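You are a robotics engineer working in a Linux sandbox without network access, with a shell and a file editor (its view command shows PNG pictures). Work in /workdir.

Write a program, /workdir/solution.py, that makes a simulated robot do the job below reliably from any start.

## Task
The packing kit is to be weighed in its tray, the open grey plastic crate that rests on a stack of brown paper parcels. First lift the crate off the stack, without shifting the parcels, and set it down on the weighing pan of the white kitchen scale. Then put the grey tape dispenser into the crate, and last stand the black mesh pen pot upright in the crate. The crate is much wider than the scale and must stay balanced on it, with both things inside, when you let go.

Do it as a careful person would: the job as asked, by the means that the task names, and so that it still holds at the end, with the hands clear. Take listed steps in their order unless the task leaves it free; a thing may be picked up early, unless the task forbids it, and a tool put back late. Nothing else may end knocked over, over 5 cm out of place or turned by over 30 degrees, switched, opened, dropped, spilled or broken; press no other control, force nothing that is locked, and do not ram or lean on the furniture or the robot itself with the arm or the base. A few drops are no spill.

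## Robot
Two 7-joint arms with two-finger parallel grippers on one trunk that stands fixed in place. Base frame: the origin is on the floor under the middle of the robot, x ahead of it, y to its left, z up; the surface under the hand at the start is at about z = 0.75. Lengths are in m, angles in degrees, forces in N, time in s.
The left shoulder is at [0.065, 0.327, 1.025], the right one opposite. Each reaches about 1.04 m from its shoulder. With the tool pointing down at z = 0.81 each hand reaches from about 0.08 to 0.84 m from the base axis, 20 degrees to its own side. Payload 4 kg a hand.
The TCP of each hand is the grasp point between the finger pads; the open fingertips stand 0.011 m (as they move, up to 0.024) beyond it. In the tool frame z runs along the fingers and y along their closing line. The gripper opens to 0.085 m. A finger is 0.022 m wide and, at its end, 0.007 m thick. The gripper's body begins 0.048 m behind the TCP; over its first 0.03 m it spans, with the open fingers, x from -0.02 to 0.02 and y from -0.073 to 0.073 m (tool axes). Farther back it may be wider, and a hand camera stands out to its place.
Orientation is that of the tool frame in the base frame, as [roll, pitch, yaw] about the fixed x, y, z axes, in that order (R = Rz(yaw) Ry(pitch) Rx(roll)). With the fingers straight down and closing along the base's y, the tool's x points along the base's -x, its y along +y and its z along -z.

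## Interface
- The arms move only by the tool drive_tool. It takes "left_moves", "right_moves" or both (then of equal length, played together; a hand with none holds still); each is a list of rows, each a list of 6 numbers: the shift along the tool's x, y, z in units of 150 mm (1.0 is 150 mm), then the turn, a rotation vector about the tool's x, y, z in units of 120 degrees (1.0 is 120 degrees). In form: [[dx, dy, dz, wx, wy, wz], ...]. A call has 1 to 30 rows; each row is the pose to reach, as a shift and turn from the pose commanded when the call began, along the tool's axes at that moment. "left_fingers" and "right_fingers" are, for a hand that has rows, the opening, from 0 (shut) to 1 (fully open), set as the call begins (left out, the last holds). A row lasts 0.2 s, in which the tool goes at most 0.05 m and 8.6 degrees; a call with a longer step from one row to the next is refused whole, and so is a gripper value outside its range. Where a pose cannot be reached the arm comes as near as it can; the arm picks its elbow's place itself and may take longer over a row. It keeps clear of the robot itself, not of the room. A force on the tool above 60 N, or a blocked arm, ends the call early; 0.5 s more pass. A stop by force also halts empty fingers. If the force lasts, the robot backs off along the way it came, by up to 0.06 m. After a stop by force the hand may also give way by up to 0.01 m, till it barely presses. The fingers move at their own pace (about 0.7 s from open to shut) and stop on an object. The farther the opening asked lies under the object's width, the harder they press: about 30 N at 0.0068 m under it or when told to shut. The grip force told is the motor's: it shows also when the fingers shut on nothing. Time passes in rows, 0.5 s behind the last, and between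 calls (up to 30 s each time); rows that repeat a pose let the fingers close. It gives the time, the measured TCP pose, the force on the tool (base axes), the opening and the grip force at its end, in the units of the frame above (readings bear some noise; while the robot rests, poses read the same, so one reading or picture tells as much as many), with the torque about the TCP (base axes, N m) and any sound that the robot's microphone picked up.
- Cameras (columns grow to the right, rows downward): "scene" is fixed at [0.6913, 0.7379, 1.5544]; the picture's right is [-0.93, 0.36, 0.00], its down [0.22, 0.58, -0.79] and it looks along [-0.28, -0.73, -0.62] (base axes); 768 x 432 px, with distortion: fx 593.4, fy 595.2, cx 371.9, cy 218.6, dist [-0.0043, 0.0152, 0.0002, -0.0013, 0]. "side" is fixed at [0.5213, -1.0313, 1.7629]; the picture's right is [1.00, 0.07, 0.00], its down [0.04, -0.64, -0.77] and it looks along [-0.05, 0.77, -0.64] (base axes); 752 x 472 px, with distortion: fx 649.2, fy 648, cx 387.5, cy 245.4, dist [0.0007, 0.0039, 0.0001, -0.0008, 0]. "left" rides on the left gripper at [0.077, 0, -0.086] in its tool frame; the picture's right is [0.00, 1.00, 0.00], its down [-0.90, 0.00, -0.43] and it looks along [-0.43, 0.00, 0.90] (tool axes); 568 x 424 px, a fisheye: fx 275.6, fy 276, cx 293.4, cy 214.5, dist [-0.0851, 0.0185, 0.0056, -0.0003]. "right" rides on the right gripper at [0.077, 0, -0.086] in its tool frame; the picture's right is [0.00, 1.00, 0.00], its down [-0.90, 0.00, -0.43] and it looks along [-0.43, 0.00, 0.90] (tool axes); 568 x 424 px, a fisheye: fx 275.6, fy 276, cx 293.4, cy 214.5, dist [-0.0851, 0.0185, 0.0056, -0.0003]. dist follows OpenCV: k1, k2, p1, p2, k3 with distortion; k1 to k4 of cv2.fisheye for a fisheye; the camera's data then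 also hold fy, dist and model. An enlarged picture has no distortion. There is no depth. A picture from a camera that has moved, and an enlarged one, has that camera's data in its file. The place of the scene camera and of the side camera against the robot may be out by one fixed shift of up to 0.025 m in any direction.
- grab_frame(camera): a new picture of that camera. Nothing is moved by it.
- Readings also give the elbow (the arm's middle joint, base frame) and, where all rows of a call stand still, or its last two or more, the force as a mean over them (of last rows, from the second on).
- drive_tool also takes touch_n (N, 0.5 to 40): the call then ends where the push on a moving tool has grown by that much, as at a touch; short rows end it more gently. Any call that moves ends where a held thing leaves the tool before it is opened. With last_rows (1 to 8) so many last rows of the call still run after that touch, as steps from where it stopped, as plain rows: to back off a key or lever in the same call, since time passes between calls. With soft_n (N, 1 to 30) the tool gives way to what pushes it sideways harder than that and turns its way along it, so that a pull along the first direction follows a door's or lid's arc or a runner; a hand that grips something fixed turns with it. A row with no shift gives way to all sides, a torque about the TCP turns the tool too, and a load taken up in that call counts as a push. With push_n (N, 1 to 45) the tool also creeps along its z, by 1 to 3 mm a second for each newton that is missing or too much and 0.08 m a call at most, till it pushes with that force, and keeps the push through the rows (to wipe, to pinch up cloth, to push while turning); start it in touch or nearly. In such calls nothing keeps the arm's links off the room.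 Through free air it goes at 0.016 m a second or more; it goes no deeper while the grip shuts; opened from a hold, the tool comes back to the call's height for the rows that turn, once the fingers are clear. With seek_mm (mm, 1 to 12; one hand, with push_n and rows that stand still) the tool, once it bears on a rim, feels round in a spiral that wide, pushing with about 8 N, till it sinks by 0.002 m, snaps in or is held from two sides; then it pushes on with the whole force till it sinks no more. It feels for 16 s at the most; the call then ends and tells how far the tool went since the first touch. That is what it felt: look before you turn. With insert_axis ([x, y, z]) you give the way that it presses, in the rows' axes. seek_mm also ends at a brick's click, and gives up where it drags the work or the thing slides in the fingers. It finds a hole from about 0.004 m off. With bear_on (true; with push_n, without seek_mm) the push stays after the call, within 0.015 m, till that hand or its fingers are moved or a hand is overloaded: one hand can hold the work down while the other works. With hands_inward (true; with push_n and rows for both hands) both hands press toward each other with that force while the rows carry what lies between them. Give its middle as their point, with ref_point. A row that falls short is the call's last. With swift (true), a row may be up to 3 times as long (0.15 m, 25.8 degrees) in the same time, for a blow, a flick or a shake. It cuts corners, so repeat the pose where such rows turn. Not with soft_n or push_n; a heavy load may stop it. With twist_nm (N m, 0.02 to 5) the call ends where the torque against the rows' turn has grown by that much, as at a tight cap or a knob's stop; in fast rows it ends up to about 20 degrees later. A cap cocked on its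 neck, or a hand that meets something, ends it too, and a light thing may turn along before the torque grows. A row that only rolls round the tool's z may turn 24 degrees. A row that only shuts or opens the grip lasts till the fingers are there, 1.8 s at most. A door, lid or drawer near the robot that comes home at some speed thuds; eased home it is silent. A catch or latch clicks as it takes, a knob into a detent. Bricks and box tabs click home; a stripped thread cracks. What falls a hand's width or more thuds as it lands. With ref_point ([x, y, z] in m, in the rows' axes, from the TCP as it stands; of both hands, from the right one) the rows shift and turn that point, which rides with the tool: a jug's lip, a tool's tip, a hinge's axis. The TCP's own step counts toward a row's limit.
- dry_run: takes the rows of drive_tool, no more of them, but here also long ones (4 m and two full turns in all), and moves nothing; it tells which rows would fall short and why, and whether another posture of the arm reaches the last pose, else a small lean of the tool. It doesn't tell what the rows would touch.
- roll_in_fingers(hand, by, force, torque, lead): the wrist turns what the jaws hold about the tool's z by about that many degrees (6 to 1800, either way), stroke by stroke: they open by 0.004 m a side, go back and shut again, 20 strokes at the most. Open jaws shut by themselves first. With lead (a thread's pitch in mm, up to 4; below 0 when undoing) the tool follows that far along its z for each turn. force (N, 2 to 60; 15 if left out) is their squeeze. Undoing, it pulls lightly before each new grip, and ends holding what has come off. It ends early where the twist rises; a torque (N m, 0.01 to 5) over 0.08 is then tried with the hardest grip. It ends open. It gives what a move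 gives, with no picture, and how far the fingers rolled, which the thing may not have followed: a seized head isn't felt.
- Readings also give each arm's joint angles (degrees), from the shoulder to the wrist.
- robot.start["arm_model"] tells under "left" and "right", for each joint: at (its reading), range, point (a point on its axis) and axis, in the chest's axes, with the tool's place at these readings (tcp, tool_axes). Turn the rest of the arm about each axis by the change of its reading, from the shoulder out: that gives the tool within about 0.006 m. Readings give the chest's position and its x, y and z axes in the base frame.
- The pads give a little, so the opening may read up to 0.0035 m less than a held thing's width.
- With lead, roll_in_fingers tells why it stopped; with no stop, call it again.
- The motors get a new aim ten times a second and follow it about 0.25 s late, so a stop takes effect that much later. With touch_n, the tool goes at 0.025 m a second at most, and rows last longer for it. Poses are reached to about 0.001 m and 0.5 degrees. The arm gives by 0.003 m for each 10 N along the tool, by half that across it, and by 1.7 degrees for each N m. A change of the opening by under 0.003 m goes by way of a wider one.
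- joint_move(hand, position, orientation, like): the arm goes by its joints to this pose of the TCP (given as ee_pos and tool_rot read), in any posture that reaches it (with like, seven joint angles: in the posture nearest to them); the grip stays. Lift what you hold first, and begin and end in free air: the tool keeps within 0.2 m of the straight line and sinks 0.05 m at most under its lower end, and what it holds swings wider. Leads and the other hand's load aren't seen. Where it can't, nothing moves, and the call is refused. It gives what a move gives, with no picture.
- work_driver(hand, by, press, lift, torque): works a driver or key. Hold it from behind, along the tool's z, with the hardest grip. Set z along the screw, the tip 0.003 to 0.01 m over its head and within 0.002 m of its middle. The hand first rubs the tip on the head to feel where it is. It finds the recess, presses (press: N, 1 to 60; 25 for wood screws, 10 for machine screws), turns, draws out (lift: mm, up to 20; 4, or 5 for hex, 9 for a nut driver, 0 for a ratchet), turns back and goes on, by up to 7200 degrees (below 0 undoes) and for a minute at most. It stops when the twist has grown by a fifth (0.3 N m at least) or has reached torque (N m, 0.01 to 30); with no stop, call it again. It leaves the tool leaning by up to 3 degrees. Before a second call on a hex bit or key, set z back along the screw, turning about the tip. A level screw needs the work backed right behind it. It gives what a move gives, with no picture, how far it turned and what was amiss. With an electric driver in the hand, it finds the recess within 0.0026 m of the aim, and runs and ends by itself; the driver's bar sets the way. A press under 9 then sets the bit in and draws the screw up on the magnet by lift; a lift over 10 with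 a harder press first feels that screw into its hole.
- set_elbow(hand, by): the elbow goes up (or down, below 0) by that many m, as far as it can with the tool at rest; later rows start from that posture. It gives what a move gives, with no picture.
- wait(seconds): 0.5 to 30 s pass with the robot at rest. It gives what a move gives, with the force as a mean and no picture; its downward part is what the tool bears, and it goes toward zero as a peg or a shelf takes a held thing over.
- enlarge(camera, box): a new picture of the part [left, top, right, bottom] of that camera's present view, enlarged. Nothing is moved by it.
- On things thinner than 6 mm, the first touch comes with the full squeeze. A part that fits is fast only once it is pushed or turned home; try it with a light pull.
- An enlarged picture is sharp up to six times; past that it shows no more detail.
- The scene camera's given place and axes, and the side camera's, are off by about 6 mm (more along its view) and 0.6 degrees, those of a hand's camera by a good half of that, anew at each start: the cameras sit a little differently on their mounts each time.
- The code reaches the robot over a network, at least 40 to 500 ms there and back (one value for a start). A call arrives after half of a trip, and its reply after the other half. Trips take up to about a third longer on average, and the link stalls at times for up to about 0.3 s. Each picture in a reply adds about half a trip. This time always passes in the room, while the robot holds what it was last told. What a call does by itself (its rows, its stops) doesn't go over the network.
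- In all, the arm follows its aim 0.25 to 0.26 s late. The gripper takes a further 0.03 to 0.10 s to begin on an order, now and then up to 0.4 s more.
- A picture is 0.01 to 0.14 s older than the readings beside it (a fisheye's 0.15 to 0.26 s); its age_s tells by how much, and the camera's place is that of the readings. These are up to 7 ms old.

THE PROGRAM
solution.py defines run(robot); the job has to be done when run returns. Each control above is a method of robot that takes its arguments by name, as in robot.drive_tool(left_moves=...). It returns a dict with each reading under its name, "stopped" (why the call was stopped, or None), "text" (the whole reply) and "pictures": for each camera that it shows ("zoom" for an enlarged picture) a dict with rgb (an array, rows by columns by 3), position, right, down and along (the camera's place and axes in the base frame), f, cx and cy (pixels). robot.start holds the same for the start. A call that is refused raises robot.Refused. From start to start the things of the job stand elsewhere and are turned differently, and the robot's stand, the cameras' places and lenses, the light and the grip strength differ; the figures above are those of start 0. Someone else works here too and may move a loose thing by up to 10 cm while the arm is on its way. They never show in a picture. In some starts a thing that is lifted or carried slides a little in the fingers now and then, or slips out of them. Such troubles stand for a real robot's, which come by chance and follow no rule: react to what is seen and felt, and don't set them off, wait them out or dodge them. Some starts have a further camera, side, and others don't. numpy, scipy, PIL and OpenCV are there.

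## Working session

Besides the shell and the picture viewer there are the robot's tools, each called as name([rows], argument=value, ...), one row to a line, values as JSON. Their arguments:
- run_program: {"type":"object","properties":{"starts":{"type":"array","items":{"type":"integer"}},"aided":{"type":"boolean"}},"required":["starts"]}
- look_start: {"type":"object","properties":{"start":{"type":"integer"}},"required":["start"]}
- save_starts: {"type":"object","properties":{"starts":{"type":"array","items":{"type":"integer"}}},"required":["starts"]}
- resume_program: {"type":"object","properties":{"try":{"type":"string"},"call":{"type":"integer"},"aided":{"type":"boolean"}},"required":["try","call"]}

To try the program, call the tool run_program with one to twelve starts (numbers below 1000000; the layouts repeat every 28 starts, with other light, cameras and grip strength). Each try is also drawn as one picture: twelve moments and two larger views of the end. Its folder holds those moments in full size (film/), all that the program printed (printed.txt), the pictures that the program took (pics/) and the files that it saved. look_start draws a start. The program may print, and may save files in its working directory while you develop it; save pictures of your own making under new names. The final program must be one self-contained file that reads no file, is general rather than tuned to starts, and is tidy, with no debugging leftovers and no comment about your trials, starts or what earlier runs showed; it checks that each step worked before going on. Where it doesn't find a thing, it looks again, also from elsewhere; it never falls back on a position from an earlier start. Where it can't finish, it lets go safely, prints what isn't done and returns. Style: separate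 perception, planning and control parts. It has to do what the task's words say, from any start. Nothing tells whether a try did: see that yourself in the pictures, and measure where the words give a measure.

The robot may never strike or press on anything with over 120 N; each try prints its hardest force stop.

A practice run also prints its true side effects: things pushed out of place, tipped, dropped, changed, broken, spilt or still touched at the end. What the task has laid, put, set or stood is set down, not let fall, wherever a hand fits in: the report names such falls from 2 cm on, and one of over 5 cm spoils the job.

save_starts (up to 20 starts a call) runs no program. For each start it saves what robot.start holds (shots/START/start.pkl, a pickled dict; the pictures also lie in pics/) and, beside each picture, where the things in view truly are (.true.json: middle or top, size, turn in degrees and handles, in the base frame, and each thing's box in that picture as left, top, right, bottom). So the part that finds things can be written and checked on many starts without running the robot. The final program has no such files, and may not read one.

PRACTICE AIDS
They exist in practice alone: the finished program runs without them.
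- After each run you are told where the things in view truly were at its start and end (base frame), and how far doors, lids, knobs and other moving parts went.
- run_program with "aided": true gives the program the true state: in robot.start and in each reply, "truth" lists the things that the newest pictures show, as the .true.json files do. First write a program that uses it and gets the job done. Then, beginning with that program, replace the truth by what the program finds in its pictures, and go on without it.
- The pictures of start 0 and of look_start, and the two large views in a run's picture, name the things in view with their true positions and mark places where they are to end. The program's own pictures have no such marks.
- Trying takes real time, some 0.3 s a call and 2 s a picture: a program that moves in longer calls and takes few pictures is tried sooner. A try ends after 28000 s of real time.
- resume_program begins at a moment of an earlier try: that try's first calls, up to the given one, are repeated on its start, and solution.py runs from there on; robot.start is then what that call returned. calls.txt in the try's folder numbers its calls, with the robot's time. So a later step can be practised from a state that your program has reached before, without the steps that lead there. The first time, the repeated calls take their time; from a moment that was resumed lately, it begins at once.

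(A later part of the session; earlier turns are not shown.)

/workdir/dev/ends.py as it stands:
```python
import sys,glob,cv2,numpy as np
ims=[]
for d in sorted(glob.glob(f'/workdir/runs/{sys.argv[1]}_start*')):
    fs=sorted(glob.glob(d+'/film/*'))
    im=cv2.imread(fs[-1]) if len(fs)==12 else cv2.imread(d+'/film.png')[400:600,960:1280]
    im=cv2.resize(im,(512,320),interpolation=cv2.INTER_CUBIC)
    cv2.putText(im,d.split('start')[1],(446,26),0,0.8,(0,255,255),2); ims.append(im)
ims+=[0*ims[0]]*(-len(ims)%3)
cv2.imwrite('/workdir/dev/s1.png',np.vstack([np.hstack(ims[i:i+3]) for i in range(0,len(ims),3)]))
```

View /workdir/dev/s1.png

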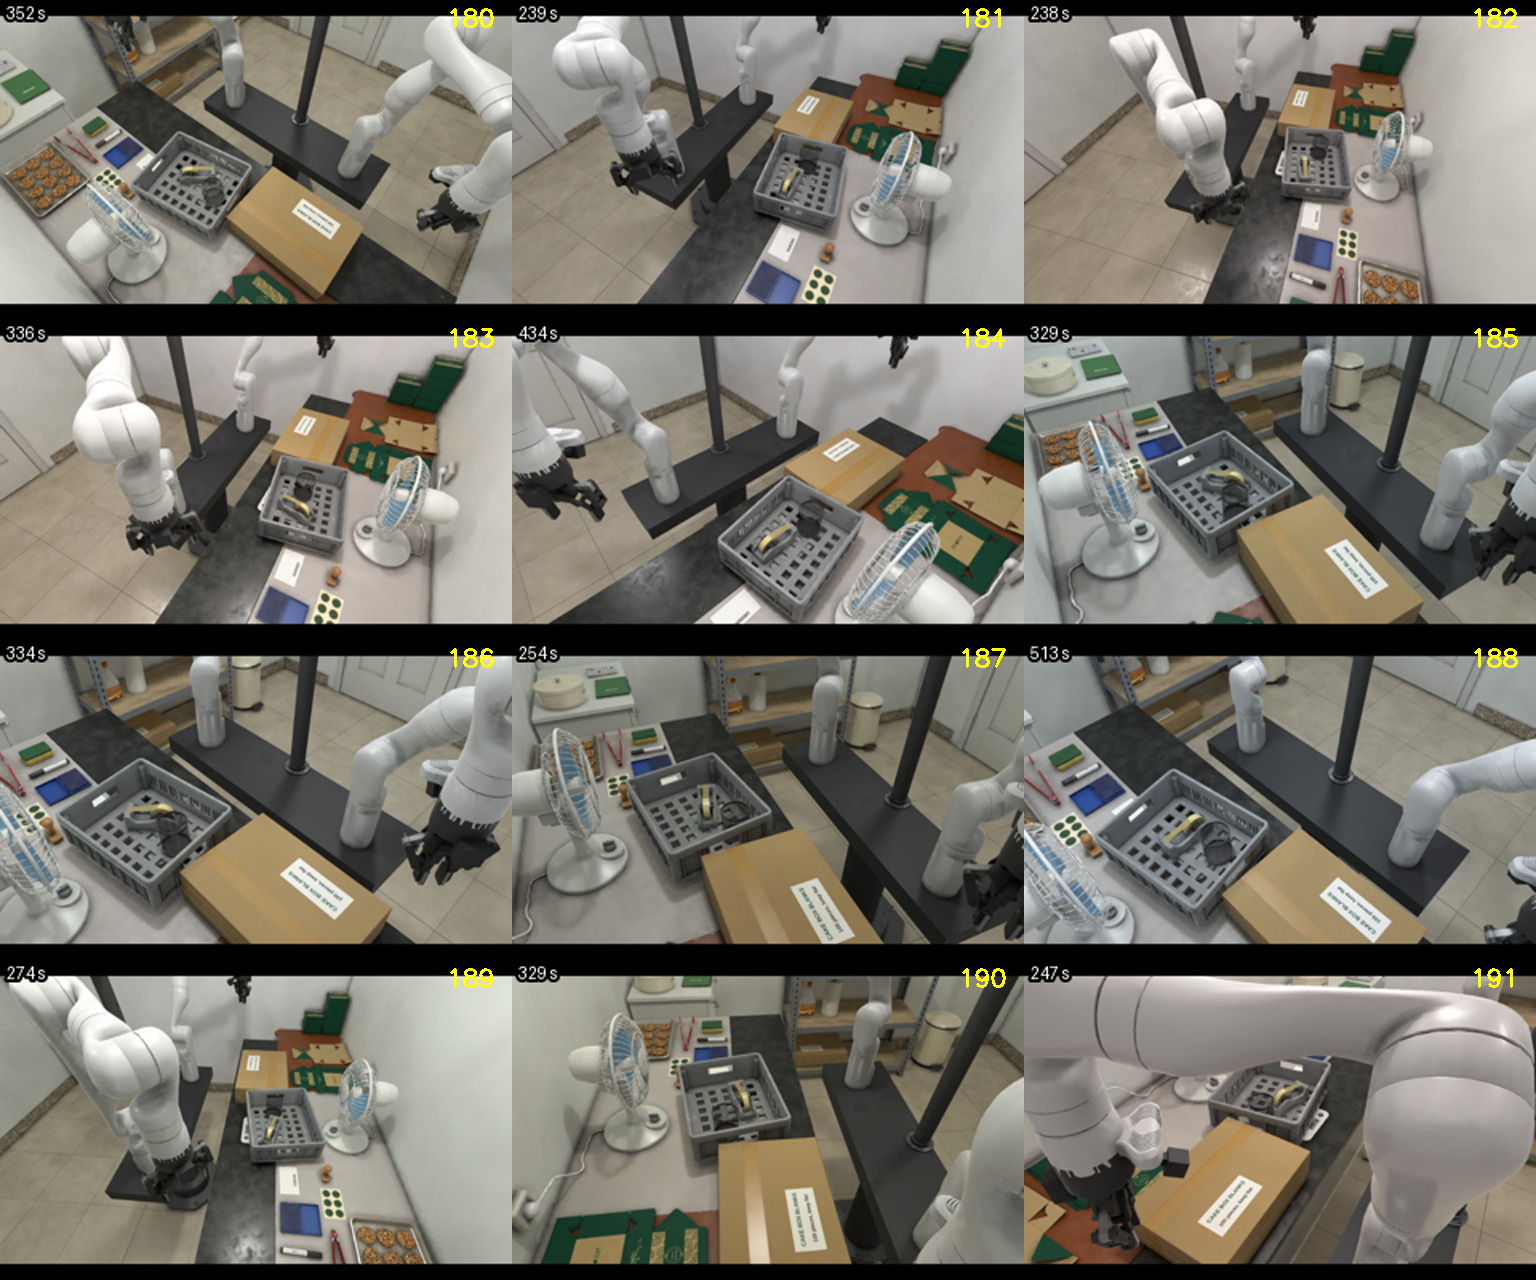

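run_program(starts=[192,193,194,195,196,197,198,199,200,201,202,203])

```text
start 192: the program ran to its end; ended at 333 s after 140 calls; force stops 0; side effects: none; picture: runs/043_start192/film.png
truly, at the start (base frame, m): delivery crate middle [0.41, 0.3, 0.92], turned -90.0 degrees; kitchen scale pan top [0.458, -0.1, 0.768], turned -90.0 degrees; tape dispenser middle [0.343, -0.343, 0.786], turned 16.0 degrees; crate top [0.41, 0.3, 0.872], turned -90.0 degrees; pen pot middle [0.613, 0.153, 0.799], turned -1.0 degrees; wrapped pack of box blanks middle [0.41, 0.3, 0.832], turned -90.0 degrees; wrapped pack of box blanks middle [0.41, 0.3, 0.777], turned -90.0 degrees; top green box blank tuck flap middle [0.598, 0.363, 0.758], turned to -0.1 degrees (shut 90.0, open 0.0); green box blank tuck flap middle [0.595, 0.369, 0.754], turned to 0.0 degrees (shut 90.0, open 0.0); kitchen scale tare button middle [0.354, -0.155, 0.769], slid to -0.0 (shut 0.0, open 0.002); kitchen scale middle [0.44, -0.1, 0.759], turned -90.0 degrees; top green box blank left dust flap middle [0.67, 0.275, 0.758], turned to 0.0 degrees (shut 90.0, open 0.0); top green box blank lid middle [0.668, 0.364, 0.758], turned to 0.0 degrees (shut 90.0, open 0.0); top green box blank right dust flap middle [0.667, 0.453, 0.758], turned to -0.0 degrees (shut 90.0, open 0.0); green box blank right dust flap middle [0.672, 0.464, 0.756], turned to -0.0 degrees (shut 90.0, open 0.0); desk fan vanes middle [0.793, -0.09, 1.015], turned to -0.0 degrees (shut 0.0, open 180.0)
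truly, at the end (base frame, m): delivery crate middle [0.511, -0.1, 0.828], turned -80.0 degrees; kitchen scale pan top [0.458, -0.1, 0.768], turned -90.0 degrees; tape dispenser middle [0.483, -0.133, 0.816], turned 0.0 degrees; crate top [0.511, -0.1, 0.78], turned -80.0 degrees; pen pot middle [0.457, -0.033, 0.829], turned 30.0 degrees; ink pad middle [0.549, -0.505, 0.757], turned -90.0 degrees; wrapped pack of box blanks middle [0.41, 0.3, 0.832], turned -90.0 degrees; marker pen middle [0.58, -0.62, 0.759], turned -2.0 degrees; sponge middle [0.58, -0.72, 0.766]
truly, parts that move: top green box blank tuck flap turns from 90 (shut) to 0 (open) degrees: -0.1 at the start, -0.1 to -0.1 on the way, -0.1 at the end; green box blank tuck flap turns from 90 (shut) to 0 (open) degrees: 0 at the start, 0 to 0 on the way, 0 at the end; kitchen scale tare button slides from 0 (shut) to 2 (open) mm: -0 at the start, -0 to -0 on the way, -0 at the end; top green box blank left dust flap turns from 90 (shut) to 0 (open) degrees: 0 at the start, 0 to 0 on the way, 0 at the end; top green box blank lid turns from 90 (shut) to 0 (open) degrees: 0 at the start, 0 to 0 on the way, 0 at the end; top green box blank right dust flap turns from 90 (shut) to 0 (open) degrees: -0 at the start, -0 to -0 on the way, -0 at the end; green box blank right dust flap turns from 90 (shut) to 0 (open) degrees: -0 at the start, -0 to -0 on the way, -0 at the end; desk fan vanes turns from 0 (shut) to 180 (open) degrees: -0 at the start, -0 to -0 on the way, -0 at the end
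The dispenser is set aside first.
The pot is set aside first.
Done: the kit stands in its crate on the scale.

start 193: the program ran to its end; ended at 410 s after 184 calls; force stops 0; side effects: none; picture: runs/043_start193/film.png
truly, at the start (base frame, m): delivery crate middle [0.46, 0.3, 0.92], turned -90.0 degrees; kitchen scale pan top [0.508, -0.1, 0.768], turned -90.0 degrees; tape dispenser middle [0.389, -0.372, 0.786], turned 78.0 degrees; crate top [0.46, 0.3, 0.872], turned -90.0 degrees; pen pot middle [0.684, 0.115, 0.799], turned 27.0 degrees; wrapped pack of box blanks middle [0.46, 0.3, 0.832], turned -90.0 degrees; wrapped pack of box blanks middle [0.46, 0.3, 0.777], turned -90.0 degrees; kitchen scale tare button middle [0.404, -0.155, 0.769], slid to -0.0 (shut 0.0, open 0.002); kitchen scale middle [0.49, -0.1, 0.759], turned -90.0 degrees; top green box blank tuck flap middle [0.648, 0.363, 0.758], turned to -0.1 degrees (shut 90.0, open 0.0); green box blank tuck flap middle [0.645, 0.369, 0.754], turned to 0.0 degrees (shut 90.0, open 0.0); top green box blank left dust flap middle [0.72, 0.275, 0.758], turned to 0.0 degrees (shut 90.0, open 0.0); desk fan vanes middle [0.843, -0.09, 1.015], turned to -0.0 degrees (shut 0.0, open 180.0); top green box blank lid middle [0.718, 0.364, 0.758], turned to 0.0 degrees (shut 90.0, open 0.0)
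truly, at the end (base frame, m): delivery crate middle [0.562, -0.101, 0.828], turned -81.0 degrees; kitchen scale pan top [0.508, -0.1, 0.768], turned -90.0 degrees; tape dispenser middle [0.519, -0.139, 0.816], turned 90.0 degrees; crate top [0.562, -0.101, 0.78], turned -81.0 degrees; pen pot middle [0.614, -0.044, 0.829], turned 61.0 degrees; wrapped pack of box blanks middle [0.46, 0.3, 0.832], turned -90.0 degrees
truly, parts that move: kitchen scale tare button slides from 0 (shut) to 2 (open) mm: -0 at the start, -0 to -0 on the way, -0 at the end; top green box blank tuck flap turns from 90 (shut) to 0 (open) degrees: -0.1 at the start, -0.1 to -0.1 on the way, -0.1 at the end; green box blank tuck flap turns from 90 (shut) to 0 (open) degrees: 0 at the start, -0.1 to 0 on the way, -0.1 at the end; top green box blank left dust flap turns from 90 (shut) to 0 (open) degrees: 0 at the start, 0 to 0 on the way, 0 at the end; desk fan vanes turns from 0 (shut) to 180 (open) degrees: -0 at the start, -0 to -0 on the way, -0 at the end; top green box blank lid turns from 90 (shut) to 0 (open) degrees: 0 at the start, 0 to 0 on the way, 0 at the end; top green box blank right dust flap turns from 90 (shut) to 0 (open) degrees: -0 at the start, -0 to -0 on the way, -0 at the end; ink pad lid turns from 0 (shut) to 180 (open) degrees: 180 at the start, 180 to 180 on the way, 180 at the end
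The dispenser is set aside first.
The pot is set aside first.
The crate has slipped from the left hand, which takes hold again.
Setback: the held thing slipped out of the fingers.
Done: the kit stands in its crate on the scale.

start 194: the program ran to its end; ended at 244 s after 91 calls; force stops 0; side effects: none; picture: runs/043_start194/film.png
truly, at the start (base frame, m): delivery crate middle [0.46, 0.35, 0.92], turned -90.0 degrees; kitchen scale pan top [0.508, -0.05, 0.768], turned -90.0 degrees; tape dispenser middle [0.389, -0.398, 0.786], turned 129.0 degrees; crate top [0.46, 0.35, 0.872], turned -90.0 degrees; pen pot middle [0.871, 0.206, 0.799], turned -103.0 degrees; wrapped pack of box blanks middle [0.46, 0.35, 0.832], turned -90.0 degrees; kitchen scale tare button middle [0.404, -0.105, 0.769], slid to -0.0 (shut 0.0, open 0.002); wrapped pack of box blanks middle [0.46, 0.35, 0.777], turned -90.0 degrees; kitchen scale middle [0.49, -0.05, 0.759], turned -90.0 degrees; top green box blank tuck flap middle [0.648, 0.413, 0.758], turned to -0.1 degrees (shut 90.0, open 0.0); green box blank tuck flap middle [0.645, 0.419, 0.754], turned to 0.0 degrees (shut 90.0, open 0.0); green box blank tuck flap middle [0.651, 0.426, 0.756], turned to -0.0 degrees (shut 90.0, open 0.0); desk fan vanes middle [0.843, -0.04, 1.015], turned to -0.0 degrees (shut 0.0, open 180.0); green box blank tuck flap middle [0.652, 0.446, 0.752], turned to 0.0 degrees (shut 90.0, open 0.0); top green box blank lid middle [0.718, 0.414, 0.758], turned to 0.0 degrees (shut 90.0, open 0.0); top green box blank left dust flap middle [0.72, 0.325, 0.758], turned to 0.0 degrees (shut 90.0, open 0.0)
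truly, at the end (base frame, m): delivery crate middle [0.564, -0.052, 0.828], turned -80.0 degrees; kitchen scale pan top [0.508, -0.05, 0.768], turned -90.0 degrees; tape dispenser middle [0.523, -0.092, 0.816], turned 135.0 degrees; crate top [0.564, -0.052, 0.78], turned -80.0 degrees; pen pot middle [0.549, 0.031, 0.829], turned -104.0 degrees; wrapped pack of box blanks middle [0.46, 0.35, 0.832], turned -90.0 degrees; wrapped pack of box blanks middle [0.46, 0.35, 0.777], turned -90.0 degrees
truly, parts that move: kitchen scale tare button slides from 0 (shut) to 2 (open) mm: -0 at the start, -0 to -0 on the way, -0 at the end; top green box blank tuck flap turns from 90 (shut) to 0 (open) degrees: -0.1 at the start, -0.1 to -0.1 on the way, -0.1 at the end; green box blank tuck flap turns from 90 (shut) to 0 (open) degrees: 0 at the start, 0 to 0 on the way, 0 at the end; green box blank tuck flap turns from 90 (shut) to 0 (open) degrees: -0 at the start, -0 to -0 on the way, -0 at the end; desk fan vanes turns from 0 (shut) to 180 (open) degrees: -0 at the start, -0 to -0 on the way, -0 at the end; green box blank tuck flap turns from 90 (shut) to 0 (open) degrees: 0 at the start, 0 to 0 on the way, 0 at the end; top green box blank lid turns from 90 (shut) to 0 (open) degrees: 0 at the start, 0 to 0 on the way, 0 at the end; top green box blank left dust flap turns from 90 (shut) to 0 (open) degrees: 0 at the start, 0 to 0 on the way, 0 at the end
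Done: the kit stands in its crate on the scale.

start 195: the program ran to its end; ended at 342 s after 130 calls; force stops 0; side effects: none; picture: runs/043_start195/film.png
truly, at the start (base frame, m): delivery crate middle [0.46, 0.25, 0.92], turned -90.0 degrees; kitchen scale pan top [0.508, -0.15, 0.768], turned -90.0 degrees; tape dispenser middle [0.387, -0.601, 0.786], turned 43.0 degrees; crate top [0.46, 0.25, 0.872], turned -90.0 degrees; pen pot middle [0.81, 0.129, 0.799], turned -54.0 degrees; wrapped pack of box blanks middle [0.46, 0.25, 0.832], turned -90.0 degrees; wrapped pack of box blanks middle [0.46, 0.25, 0.777], turned -90.0 degrees; top green box blank tuck flap middle [0.648, 0.313, 0.758], turned to -0.1 degrees (shut 90.0, open 0.0); green box blank tuck flap middle [0.645, 0.319, 0.754], turned to 0.0 degrees (shut 90.0, open 0.0); kitchen scale tare button middle [0.404, -0.205, 0.769], slid to -0.0 (shut 0.0, open 0.002)
truly, at the end (base frame, m): delivery crate middle [0.555, -0.15, 0.828], turned -81.0 degrees; kitchen scale pan top [0.508, -0.15, 0.768], turned -90.0 degrees; tape dispenser middle [0.513, -0.185, 0.816], turned 75.0 degrees; crate top [0.555, -0.15, 0.78], turned -81.0 degrees; pen pot middle [0.534, -0.054, 0.829], turned -93.0 degrees; ink pad middle [0.599, -0.555, 0.757], turned -90.0 degrees
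truly, parts that move: top green box blank tuck flap turns from 90 (shut) to 0 (open) degrees: -0.1 at the start, -0.1 to -0.1 on the way, -0.1 at the end; green box blank tuck flap turns from 90 (shut) to 0 (open) degrees: 0 at the start, 0 to 0 on the way, 0 at the end; kitchen scale tare button slides from 0 (shut) to 2 (open) mm: -0 at the start, -0 to -0 on the way, -0 at the end; desk fan vanes turns from 0 (shut) to 180 (open) degrees: -0 at the start, -0 to -0 on the way, -0 at the end; desk fan speed dial turns from 0 (shut) to 120 (open) degrees: 0 at the start, 0 to 0 on the way, 0 at the end; ink pad lid turns from 0 (shut) to 180 (open) degrees: 180 at the start, 180 to 180 on the way, 180 at the end; top green box blank right dust flap turns from 90 (shut) to 0 (open) degrees: -0 at the start, -0 to -0 on the way, -0 at the end; green box blank right dust flap turns from 90 (shut) to 0 (open) degrees: -0 at the start, -0 to -0 on the way, -0 at the end
Setback: the held thing slipped out of the fingers.
Setback: the held thing slipped out of the fingers.
Done: the kit stands in its crate on the scale.

start 196: the program ran to its end; ended at 254 s after 117 calls; force stops 0; side effects: none; picture: runs/043_start196/film.png
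truly, at the start (base frame, m): delivery crate middle [0.41, 0.25, 0.92], turned -90.0 degrees; kitchen scale pan top [0.458, -0.15, 0.768], turned -90.0 degrees; tape dispenser middle [0.324, -0.349, 0.786], turned 23.0 degrees; crate top [0.41, 0.25, 0.872], turned -90.0 degrees; pen pot middle [0.771, 0.115, 0.799], turned -28.0 degrees; wrapped pack of box blanks middle [0.41, 0.25, 0.832], turned -90.0 degrees; wrapped pack of box blanks middle [0.41, 0.25, 0.777], turned -90.0 degrees; kitchen scale tare button middle [0.354, -0.205, 0.769], slid to -0.0 (shut 0.0, open 0.002); kitchen scale middle [0.44, -0.15, 0.759], turned -90.0 degrees
truly, at the end (base frame, m): delivery crate middle [0.508, -0.15, 0.828], turned -81.0 degrees; kitchen scale pan top [0.458, -0.15, 0.768], turned -90.0 degrees; tape dispenser middle [0.484, -0.185, 0.816], turned 15.0 degrees; crate top [0.508, -0.15, 0.78], turned -81.0 degrees; pen pot middle [0.451, -0.084, 0.829], turned -57.0 degrees; ink pad middle [0.549, -0.555, 0.757], turned -90.0 degrees; marker pen middle [0.58, -0.67, 0.759], turned -2.0 degrees
truly, parts that move: kitchen scale tare button slides from 0 (shut) to 2 (open) mm: -0 at the start, -0 to -0 on the way, -0 at the end; desk fan vanes turns from 0 (shut) to 180 (open) degrees: -0 at the start, -0 to -0 on the way, -0 at the end; desk fan speed dial turns from 0 (shut) to 120 (open) degrees: 0 at the start, 0 to 0 on the way, 0 at the end; ink pad lid turns from 0 (shut) to 180 (open) degrees: 180 at the start, 180 to 180 on the way, 180 at the end; green box blank tuck flap turns from 90 (shut) to 0 (open) degrees: 0 at the start, 0 to 0 on the way, 0 at the end; green box blank tuck flap turns from 90 (shut) to 0 (open) degrees: -0 at the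 start, -0 to -0 on the way, -0 at the end; green box blank tuck flap turns from 90 (shut) to 0 (open) degrees: 0 at the start, 0 to 0 on the way, 0 at the end; top green box blank tuck flap turns from 90 (shut) to 0 (open) degrees: -0.1 at the start, -0.1 to -0.1 on the way, -0.1 at the end
The dispenser is set aside first.
Done: the kit stands in its crate on the scale.

start 197: the program ran to its end; ended at 291 s after 153 calls; force stops 0; side effects: none; picture: runs/043_start197/film.png
truly, at the start (base frame, m): delivery crate middle [0.46, 0.3, 0.92], turned -90.0 degrees; kitchen scale pan top [0.508, -0.1, 0.768], turned -90.0 degrees; tape dispenser middle [0.379, -0.492, 0.786], turned -178.0 degrees; crate top [0.46, 0.3, 0.872], turned -90.0 degrees; pen pot middle [0.69, 0.042, 0.799], turned 35.0 degrees; wrapped pack of box blanks middle [0.46, 0.3, 0.832], turned -90.0 degrees; kitchen scale tare button middle [0.404, -0.155, 0.769], slid to -0.0 (shut 0.0, open 0.002); kitchen scale middle [0.49, -0.1, 0.759], turned -90.0 degrees; wrapped pack of box blanks middle [0.46, 0.3, 0.777], turned -90.0 degrees; desk fan vanes middle [0.843, -0.09, 1.015], turned to -0.0 degrees (shut 0.0, open 180.0)
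truly, at the end (base frame, m): delivery crate middle [0.563, -0.1, 0.828], turned -80.0 degrees; kitchen scale pan top [0.508, -0.1, 0.768], turned -90.0 degrees; tape dispenser middle [0.537, -0.137, 0.816], turned 180.0 degrees; crate top [0.563, -0.1, 0.78], turned -80.0 degrees; pen pot middle [0.519, -0.022, 0.829], turned -47.0 degrees; wrapped pack of box blanks middle [0.46, 0.3, 0.832], turned -90.0 degrees
truly, parts that move: kitchen scale tare button slides from 0 (shut) to 2 (open) mm: -0 at the start, -0 to -0 on the way, -0 at the end; desk fan vanes turns from 0 (shut) to 180 (open) degrees: -0 at the start, -0 to -0 on the way, -0 at the end; desk fan speed dial turns from 0 (shut) to 120 (open) degrees: 0 at the start, 0 to 0 on the way, 0 at the end; top green box blank tuck flap turns from 90 (shut) to 0 (open) degrees: -0.1 at the start, -0.1 to -0.1 on the way, -0.1 at the end; top green box blank left dust flap turns from 90 (shut) to 0 (open) degrees: 0 at the start, 0 to 0 on the way, 0 at the end; top green box blank left back hook flap turns from 90 (shut) to 0 (open) degrees: -0 at the start, -0 to -0 on the way, -0 at the end; green box blank left back hook flap turns from 90 (shut) to 0 (open) degrees: -0 at the start, -0 to -0 on the way, -0 at the end; green box blank left back hook flap turns from 90 (shut) to 0 (open) degrees: -0 at the start, -0 to -0 on the way, -0 at the end
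The pot is set aside first.
Setback: the fingers have lost their hold on the pot.
The pot is set aside first.
Done: the kit stands in its crate on the scale.

start 198: the program ran to its end; ended at 256 s after 111 calls; force stops 0; side effects: none; picture: runs/043_start198/film.png
truly, at the start (base frame, m): delivery crate middle [0.41, 0.3, 0.92], turned -90.0 degrees; kitchen scale pan top [0.458, -0.1, 0.768], turned -90.0 degrees; tape dispenser middle [0.428, -0.451, 0.786], turned 53.0 degrees; crate top [0.41, 0.3, 0.872], turned -90.0 degrees; pen pot middle [0.65, 0.154, 0.799], turned 153.0 degrees; wrapped pack of box blanks middle [0.41, 0.3, 0.832], turned -90.0 degrees; desk fan vanes middle [0.793, -0.09, 1.015], turned to -0.0 degrees (shut 0.0, open 180.0); kitchen scale middle [0.44, -0.1, 0.759], turned -90.0 degrees; kitchen scale tare button middle [0.354, -0.155, 0.769], slid to -0.0 (shut 0.0, open 0.002); wrapped pack of box blanks middle [0.41, 0.3, 0.777], turned -90.0 degrees
truly, at the end (base frame, m): delivery crate middle [0.509, -0.1, 0.828], turned -81.0 degrees; kitchen scale pan top [0.458, -0.1, 0.768], turned -90.0 degrees; tape dispenser middle [0.47, -0.138, 0.816], turned 75.0 degrees; crate top [0.509, -0.1, 0.78], turned -81.0 degrees; pen pot middle [0.492, -0.005, 0.829], turned -180.0 degrees; wrapped pack of box blanks middle [0.41, 0.3, 0.832], turned -90.0 degrees; ink pad middle [0.549, -0.505, 0.757], turned -90.0 degrees; marker pen middle [0.58, -0.62, 0.759], turned -2.0 degrees; sponge middle [0.58, -0.72, 0.766]
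truly, parts that move: desk fan vanes turns from 0 (shut) to 180 (open) degrees: -0 at the start, -0 to -0 on the way, -0 at the end; kitchen scale tare button slides from 0 (shut) to 2 (open) mm: -0 at the start, -0 to -0 on the way, -0 at the end; desk fan speed dial turns from 0 (shut) to 120 (open) degrees: 0 at the start, 0 to 0 on the way, 0 at the end; top green box blank tuck flap turns from 90 (shut) to 0 (open) degrees: -0.1 at the start, -0.1 to -0.1 on the way, -0.1 at the end; green box blank tuck flap turns from 90 (shut) to 0 (open) degrees: 0 at the start, 0 to 0 on the way, 0 at the end; top green box blank left dust flap turns from 90 (shut) to 0 (open) degrees: 0 at the start, 0 to 0 on the way, 0 at the end; top green box blank left back hook flap turns from 90 (shut) to 0 (open) degrees: -0 at the start, -0 to -0 on the way, -0 at the end; green box blank left back hook flap turns from 90 (shut) to 0 (open) degrees: -0 at the start, -0 to -0 on the way, -0 at the end
The pot is set aside first.
Done: the kit stands in its crate on the scale.

start 199: the program ran to its end; ended at 218 s after 90 calls; force stops 0; side effects: none; picture: runs/043_start199/film.png
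truly, at the start (base frame, m): delivery crate middle [0.46, 0.35, 0.92], turned -90.0 degrees; kitchen scale pan top [0.508, -0.05, 0.768], turned -90.0 degrees; tape dispenser middle [0.504, -0.406, 0.786], turned 90.0 degrees; crate top [0.46, 0.35, 0.872], turned -90.0 degrees; pen pot middle [0.9, 0.179, 0.799], turned -75.0 degrees; wrapped pack of box blanks middle [0.46, 0.35, 0.832], turned -90.0 degrees; wrapped pack of box blanks middle [0.46, 0.35, 0.777], turned -90.0 degrees; kitchen scale tare button middle [0.404, -0.105, 0.769], slid to -0.0 (shut 0.0, open 0.002); kitchen scale middle [0.49, -0.05, 0.759], turned -90.0 degrees; desk fan vanes middle [0.843, -0.04, 1.015], turned to -0.0 degrees (shut 0.0, open 180.0); top green box blank tuck flap middle [0.648, 0.413, 0.758], turned to -0.1 degrees (shut 90.0, open 0.0); green box blank tuck flap middle [0.645, 0.419, 0.754], turned to 0.0 degrees (shut 90.0, open 0.0); green box blank tuck flap middle [0.652, 0.446, 0.752], turned to 0.0 degrees (shut 90.0, open 0.0); top green box blank left dust flap middle [0.72, 0.325, 0.758], turned to 0.0 degrees (shut 90.0, open 0.0); order card middle [0.6, -0.3, 0.75], turned -88.0 degrees; top green box blank lid middle [0.718, 0.414, 0.758], turned to 0.0 degrees (shut 90.0, open 0.0)
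truly, at the end (base frame, m): delivery crate middle [0.56, -0.052, 0.828], turned -80.0 degrees; kitchen scale pan top [0.508, -0.05, 0.768], turned -90.0 degrees; tape dispenser middle [0.523, -0.09, 0.816], turned 90.0 degrees; crate top [0.56, -0.052, 0.78], turned -80.0 degrees; pen pot middle [0.526, 0.05, 0.829], turned -105.0 degrees; wrapped pack of box blanks middle [0.46, 0.35, 0.832], turned -90.0 degrees; wrapped pack of box blanks middle [0.46, 0.35, 0.777], turned -90.0 degrees
truly, parts that move: kitchen scale tare button slides from 0 (shut) to 2 (open) mm: -0 at the start, -0 to -0 on the way, -0 at the end; desk fan vanes turns from 0 (shut) to 180 (open) degrees: -0 at the start, -0 to -0 on the way, -0 at the end; top green box blank tuck flap turns from 90 (shut) to 0 (open) degrees: -0.1 at the start, -0.1 to -0.1 on the way, -0.1 at the end; green box blank tuck flap turns from 90 (shut) to 0 (open) degrees: 0 at the start, 0 to 0 on the way, 0 at the end; green box blank tuck flap turns from 90 (shut) to 0 (open) degrees: 0 at the start, 0 to 0 on the way, 0 at the end; top green box blank left dust flap turns from 90 (shut) to 0 (open) degrees: 0 at the start, 0 to 0 on the way, 0 at the end; top green box blank lid turns from 90 (shut) to 0 (open) degrees: 0 at the start, 0 to 0 on the way, 0 at the end; top green box blank right dust flap turns from 90 (shut) to 0 (open) degrees: -0 at the start, -0 to -0 on the way, -0 at the end
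Done: the kit stands in its crate on the scale.

start 200: the program ran to its end; ended at 347 s after 152 calls; force stops 0; side effects: none; picture: runs/043_start200/film.png
truly, at the start (base frame, m): delivery crate middle [0.46, 0.3, 0.92], turned -90.0 degrees; kitchen scale pan top [0.508, -0.1, 0.768], turned -90.0 degrees; tape dispenser middle [0.389, -0.372, 0.786], turned 14.0 degrees; crate top [0.46, 0.3, 0.872], turned -90.0 degrees; pen pot middle [0.673, 0.058, 0.799], turned -135.0 degrees; wrapped pack of box blanks middle [0.46, 0.3, 0.832], turned -90.0 degrees; kitchen scale tare button middle [0.404, -0.155, 0.769], slid to -0.0 (shut 0.0, open 0.002); kitchen scale middle [0.49, -0.1, 0.759], turned -90.0 degrees; wrapped pack of box blanks middle [0.46, 0.3, 0.777], turned -90.0 degrees; desk fan vanes middle [0.843, -0.09, 1.015], turned to -0.0 degrees (shut 0.0, open 180.0)
truly, at the end (base frame, m): delivery crate middle [0.562, -0.098, 0.828], turned -81.0 degrees; kitchen scale pan top [0.508, -0.1, 0.768], turned -90.0 degrees; tape dispenser middle [0.534, -0.132, 0.816], turned 15.0 degrees; crate top [0.562, -0.098, 0.78], turned -81.0 degrees; pen pot middle [0.516, -0.03, 0.829], turned -169.0 degrees; wrapped pack of box blanks middle [0.46, 0.3, 0.832], turned -90.0 degrees
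truly, parts that move: kitchen scale tare button slides from 0 (shut) to 2 (open) mm: -0 at the start, -0 to -0 on the way, -0 at the end; desk fan vanes turns from 0 (shut) to 180 (open) degrees: -0 at the start, -0 to -0 on the way, -0 at the end; desk fan speed dial turns from 0 (shut) to 120 (open) degrees: 0 at the start, 0 to 0 on the way, 0 at the end; top green box blank tuck flap turns from 90 (shut) to 0 (open) degrees: -0.1 at the start, -0.1 to -0.1 on the way, -0.1 at the end; green box blank tuck flap turns from 90 (shut) to 0 (open) degrees: 0 at the start, 0 to 0 on the way, 0 at the end; top green box blank left dust flap turns from 90 (shut) to 0 (open) degrees: 0 at the start, 0 to 0 on the way, 0 at the end; top green box blank left back hook flap turns from 90 (shut) to 0 (open) degrees: -0 at the start, -0 to -0 on the way, -0 at the end; green box blank left back hook flap turns from 90 (shut) to 0 (open) degrees: -0 at the start, -0 to -0 on the way, -0 at the end
The pot is set aside first.
Setback: the held thing slipped out of the fingers.
Done: the kit stands in its crate on the scale.

start 201: the program ran to its end; ended at 292 s after 149 calls; force stops 0; side effects: none; picture: runs/043_start201/film.png
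truly, at the start (base frame, m): delivery crate middle [0.51, 0.35, 0.92], turned -90.0 degrees; kitchen scale pan top [0.558, -0.05, 0.768], turned -90.0 degrees; tape dispenser middle [0.424, -0.535, 0.786], turned 100.0 degrees; crate top [0.51, 0.35, 0.872], turned -90.0 degrees; pen pot middle [0.83, 0.182, 0.799], turned -106.0 degrees; wrapped pack of box blanks middle [0.51, 0.35, 0.832], turned -90.0 degrees; kitchen scale tare button middle [0.454, -0.105, 0.769], slid to -0.0 (shut 0.0, open 0.002); wrapped pack of box blanks middle [0.51, 0.35, 0.777], turned -90.0 degrees; kitchen scale middle [0.54, -0.05, 0.759], turned -90.0 degrees
truly, at the end (base frame, m): delivery crate middle [0.609, -0.053, 0.828], turned -81.0 degrees; kitchen scale pan top [0.558, -0.05, 0.768], turned -90.0 degrees; tape dispenser middle [0.573, -0.09, 0.816], turned 135.0 degrees; crate top [0.609, -0.053, 0.78], turned -81.0 degrees; pen pot middle [0.622, 0.007, 0.829], turned -134.0 degrees; wrapped pack of box blanks middle [0.51, 0.35, 0.832], turned -90.0 degrees
truly, parts that move: kitchen scale tare button slides from 0 (shut) to 2 (open) mm: -0 at the start, -0 to -0 on the way, -0 at the end; desk fan vanes turns from 0 (shut) to 180 (open) degrees: -0 at the start, -0 to -0 on the way, -0 at the end; top green box blank tuck flap turns from 90 (shut) to 0 (open) degrees: -0.1 at the start, -0.1 to -0.1 on the way, -0.1 at the end; green box blank tuck flap turns from 90 (shut) to 0 (open) degrees: 0 at the start, -0.1 to 0 on the way, 0 at the end; top green box blank left dust flap turns from 90 (shut) to 0 (open) degrees: 0 at the start, 0 to 0 on the way, 0 at the end; top green box blank lid turns from 90 (shut) to 0 (open) degrees: 0 at the start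, 0 to 0 on the way, 0 at the end; top green box blank right dust flap turns from 90 (shut) to 0 (open) degrees: -0 at the start, -0 to -0 on the way, -0 at the end; green box blank right dust flap turns from 90 (shut) to 0 (open) degrees: -0 at the start, -0 to -0 on the way, -0 at the end
Setback: the held thing slipped out of the fingers.
Setback: the held thing slipped out of the fingers.
Done: the kit stands in its crate on the scale.

start 202: the program ran to its end; ended at 196 s after 92 calls; force stops 0; side effects: none; picture: runs/043_start202/film.png
truly, at the start (base frame, m): delivery crate middle [0.41, 0.3, 0.92], turned -90.0 degrees; kitchen scale pan top [0.458, -0.1, 0.768], turned -90.0 degrees; tape dispenser middle [0.397, -0.419, 0.786], turned -42.0 degrees; crate top [0.41, 0.3, 0.872], turned -90.0 degrees; pen pot middle [0.622, 0.171, 0.799], turned -18.0 degrees; wrapped pack of box blanks middle [0.41, 0.3, 0.832], turned -90.0 degrees; wrapped pack of box blanks middle [0.41, 0.3, 0.777], turned -90.0 degrees; kitchen scale tare button middle [0.354, -0.155, 0.769], slid to -0.0 (shut 0.0, open 0.002); kitchen scale middle [0.44, -0.1, 0.759], turned -90.0 degrees; top green box blank tuck flap middle [0.598, 0.363, 0.758], turned to -0.1 degrees (shut 90.0, open 0.0); green box blank tuck flap middle [0.595, 0.369, 0.754], turned to 0.0 degrees (shut 90.0, open 0.0); desk fan vanes middle [0.793, -0.09, 1.015], turned to -0.0 degrees (shut 0.0, open 180.0); top green box blank left dust flap middle [0.67, 0.275, 0.758], turned to 0.0 degrees (shut 90.0, open 0.0)
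truly, at the end (base frame, m): delivery crate middle [0.511, -0.099, 0.828], turned -80.0 degrees; kitchen scale pan top [0.458, -0.1, 0.768], turned -90.0 degrees; tape dispenser middle [0.471, -0.135, 0.816], turned -45.0 degrees; crate top [0.511, -0.099, 0.78], turned -80.0 degrees; pen pot middle [0.497, -0.027, 0.829], turned 9.0 degrees; wrapped pack of box blanks middle [0.41, 0.3, 0.832], turned -90.0 degrees; ink pad middle [0.549, -0.505, 0.757], turned -90.0 degrees; marker pen middle [0.58, -0.62, 0.759], turned -2.0 degrees; sponge middle [0.58, -0.72, 0.766]
truly, parts that move: kitchen scale tare button slides from 0 (shut) to 2 (open) mm: -0 at the start, -0 to -0 on the way, -0 at the end; top green box blank tuck flap turns from 90 (shut) to 0 (open) degrees: -0.1 at the start, -0.1 to -0.1 on the way, -0.1 at the end; green box blank tuck flap turns from 90 (shut) to 0 (open) degrees: 0 at the start, 0 to 0 on the way, 0 at the end; desk fan vanes turns from 0 (shut) to 180 (open) degrees: -0 at the start, -0 to -0 on the way, -0 at the end; top green box blank left dust flap turns from 90 (shut) to 0 (open) degrees: 0 at the start, 0 to 0 on the way, 0 at the end; desk fan speed dial turns from 0 (shut) to 120 (open) degrees: 0 at the start, 0 to 0 on the way, 0 at the end; top green box blank lid turns from 90 (shut) to 0 (open) degrees: 0 at the start, 0 to 0 on the way, 0 at the end; top green box blank right dust flap turns from 90 (shut) to 0 (open) degrees: -0 at the start, -0 to -0 on the way, -0 at the end
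Done: the kit stands in its crate on the scale.

start 203: the program ran to its end; ended at 279 s after 114 calls; force stops 0; side effects: none; picture: runs/043_start203/film.png
truly, at the start (base frame, m): delivery crate middle [0.51, 0.25, 0.92], turned -90.0 degrees; kitchen scale pan top [0.558, -0.15, 0.768], turned -90.0 degrees; tape dispenser middle [0.485, -0.454, 0.786], turned 175.0 degrees; crate top [0.51, 0.25, 0.872], turned -90.0 degrees; pen pot middle [0.77, 0.066, 0.799], turned 53.0 degrees; wrapped pack of box blanks middle [0.51, 0.25, 0.832], turned -90.0 degrees; kitchen scale tare button middle [0.454, -0.205, 0.769], slid to -0.0 (shut 0.0, open 0.002); kitchen scale middle [0.54, -0.15, 0.759], turned -90.0 degrees; wrapped pack of box blanks middle [0.51, 0.25, 0.777], turned -90.0 degrees
truly, at the end (base frame, m): delivery crate middle [0.612, -0.15, 0.828], turned -81.0 degrees; kitchen scale pan top [0.558, -0.15, 0.768], turned -90.0 degrees; tape dispenser middle [0.586, -0.183, 0.816], turned 180.0 degrees; crate top [0.612, -0.15, 0.78], turned -81.0 degrees; pen pot middle [0.58, -0.065, 0.829], turned 119.0 degrees
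truly, parts that move: kitchen scale tare button slides from 0 (shut) to 2 (open) mm: -0 at the start, -0 to -0 on the way, -0 at the end; desk fan vanes turns from 0 (shut) to 180 (open) degrees: -0 at the start, -0 to -0 on the way, -0 at the end; top green box blank left dust flap turns from 90 (shut) to 0 (open) degrees: 0 at the start, 0 to 0 on the way, 0 at the end; top green box blank tuck flap turns from 90 (shut) to 0 (open) degrees: -0.1 at the start, -0.1 to -0.1 on the way, -0.1 at the end; green box blank tuck flap turns from 90 (shut) to 0 (open) degrees: 0 at the start, 0 to 0 on the way, 0 at the end; green box blank tuck flap turns from 90 (shut) to 0 (open) degrees: -0 at the start, -0 to -0 on the way, -0 at the end; top green box blank lid turns from 90 (shut) to 0 (open) degrees: 0 at the start, 0 to 0 on the way, 0 at the end; green box blank tuck flap turns from 90 (shut) to 0 (open) degrees: 0 at the start, 0 to 0 on the way, 0 at the end
The pot is set aside first.
Done: the kit stands in its crate on the scale.
```

```bash
cd /workdir; python3 dev/ends.py 043
```

```text
(no output)
```

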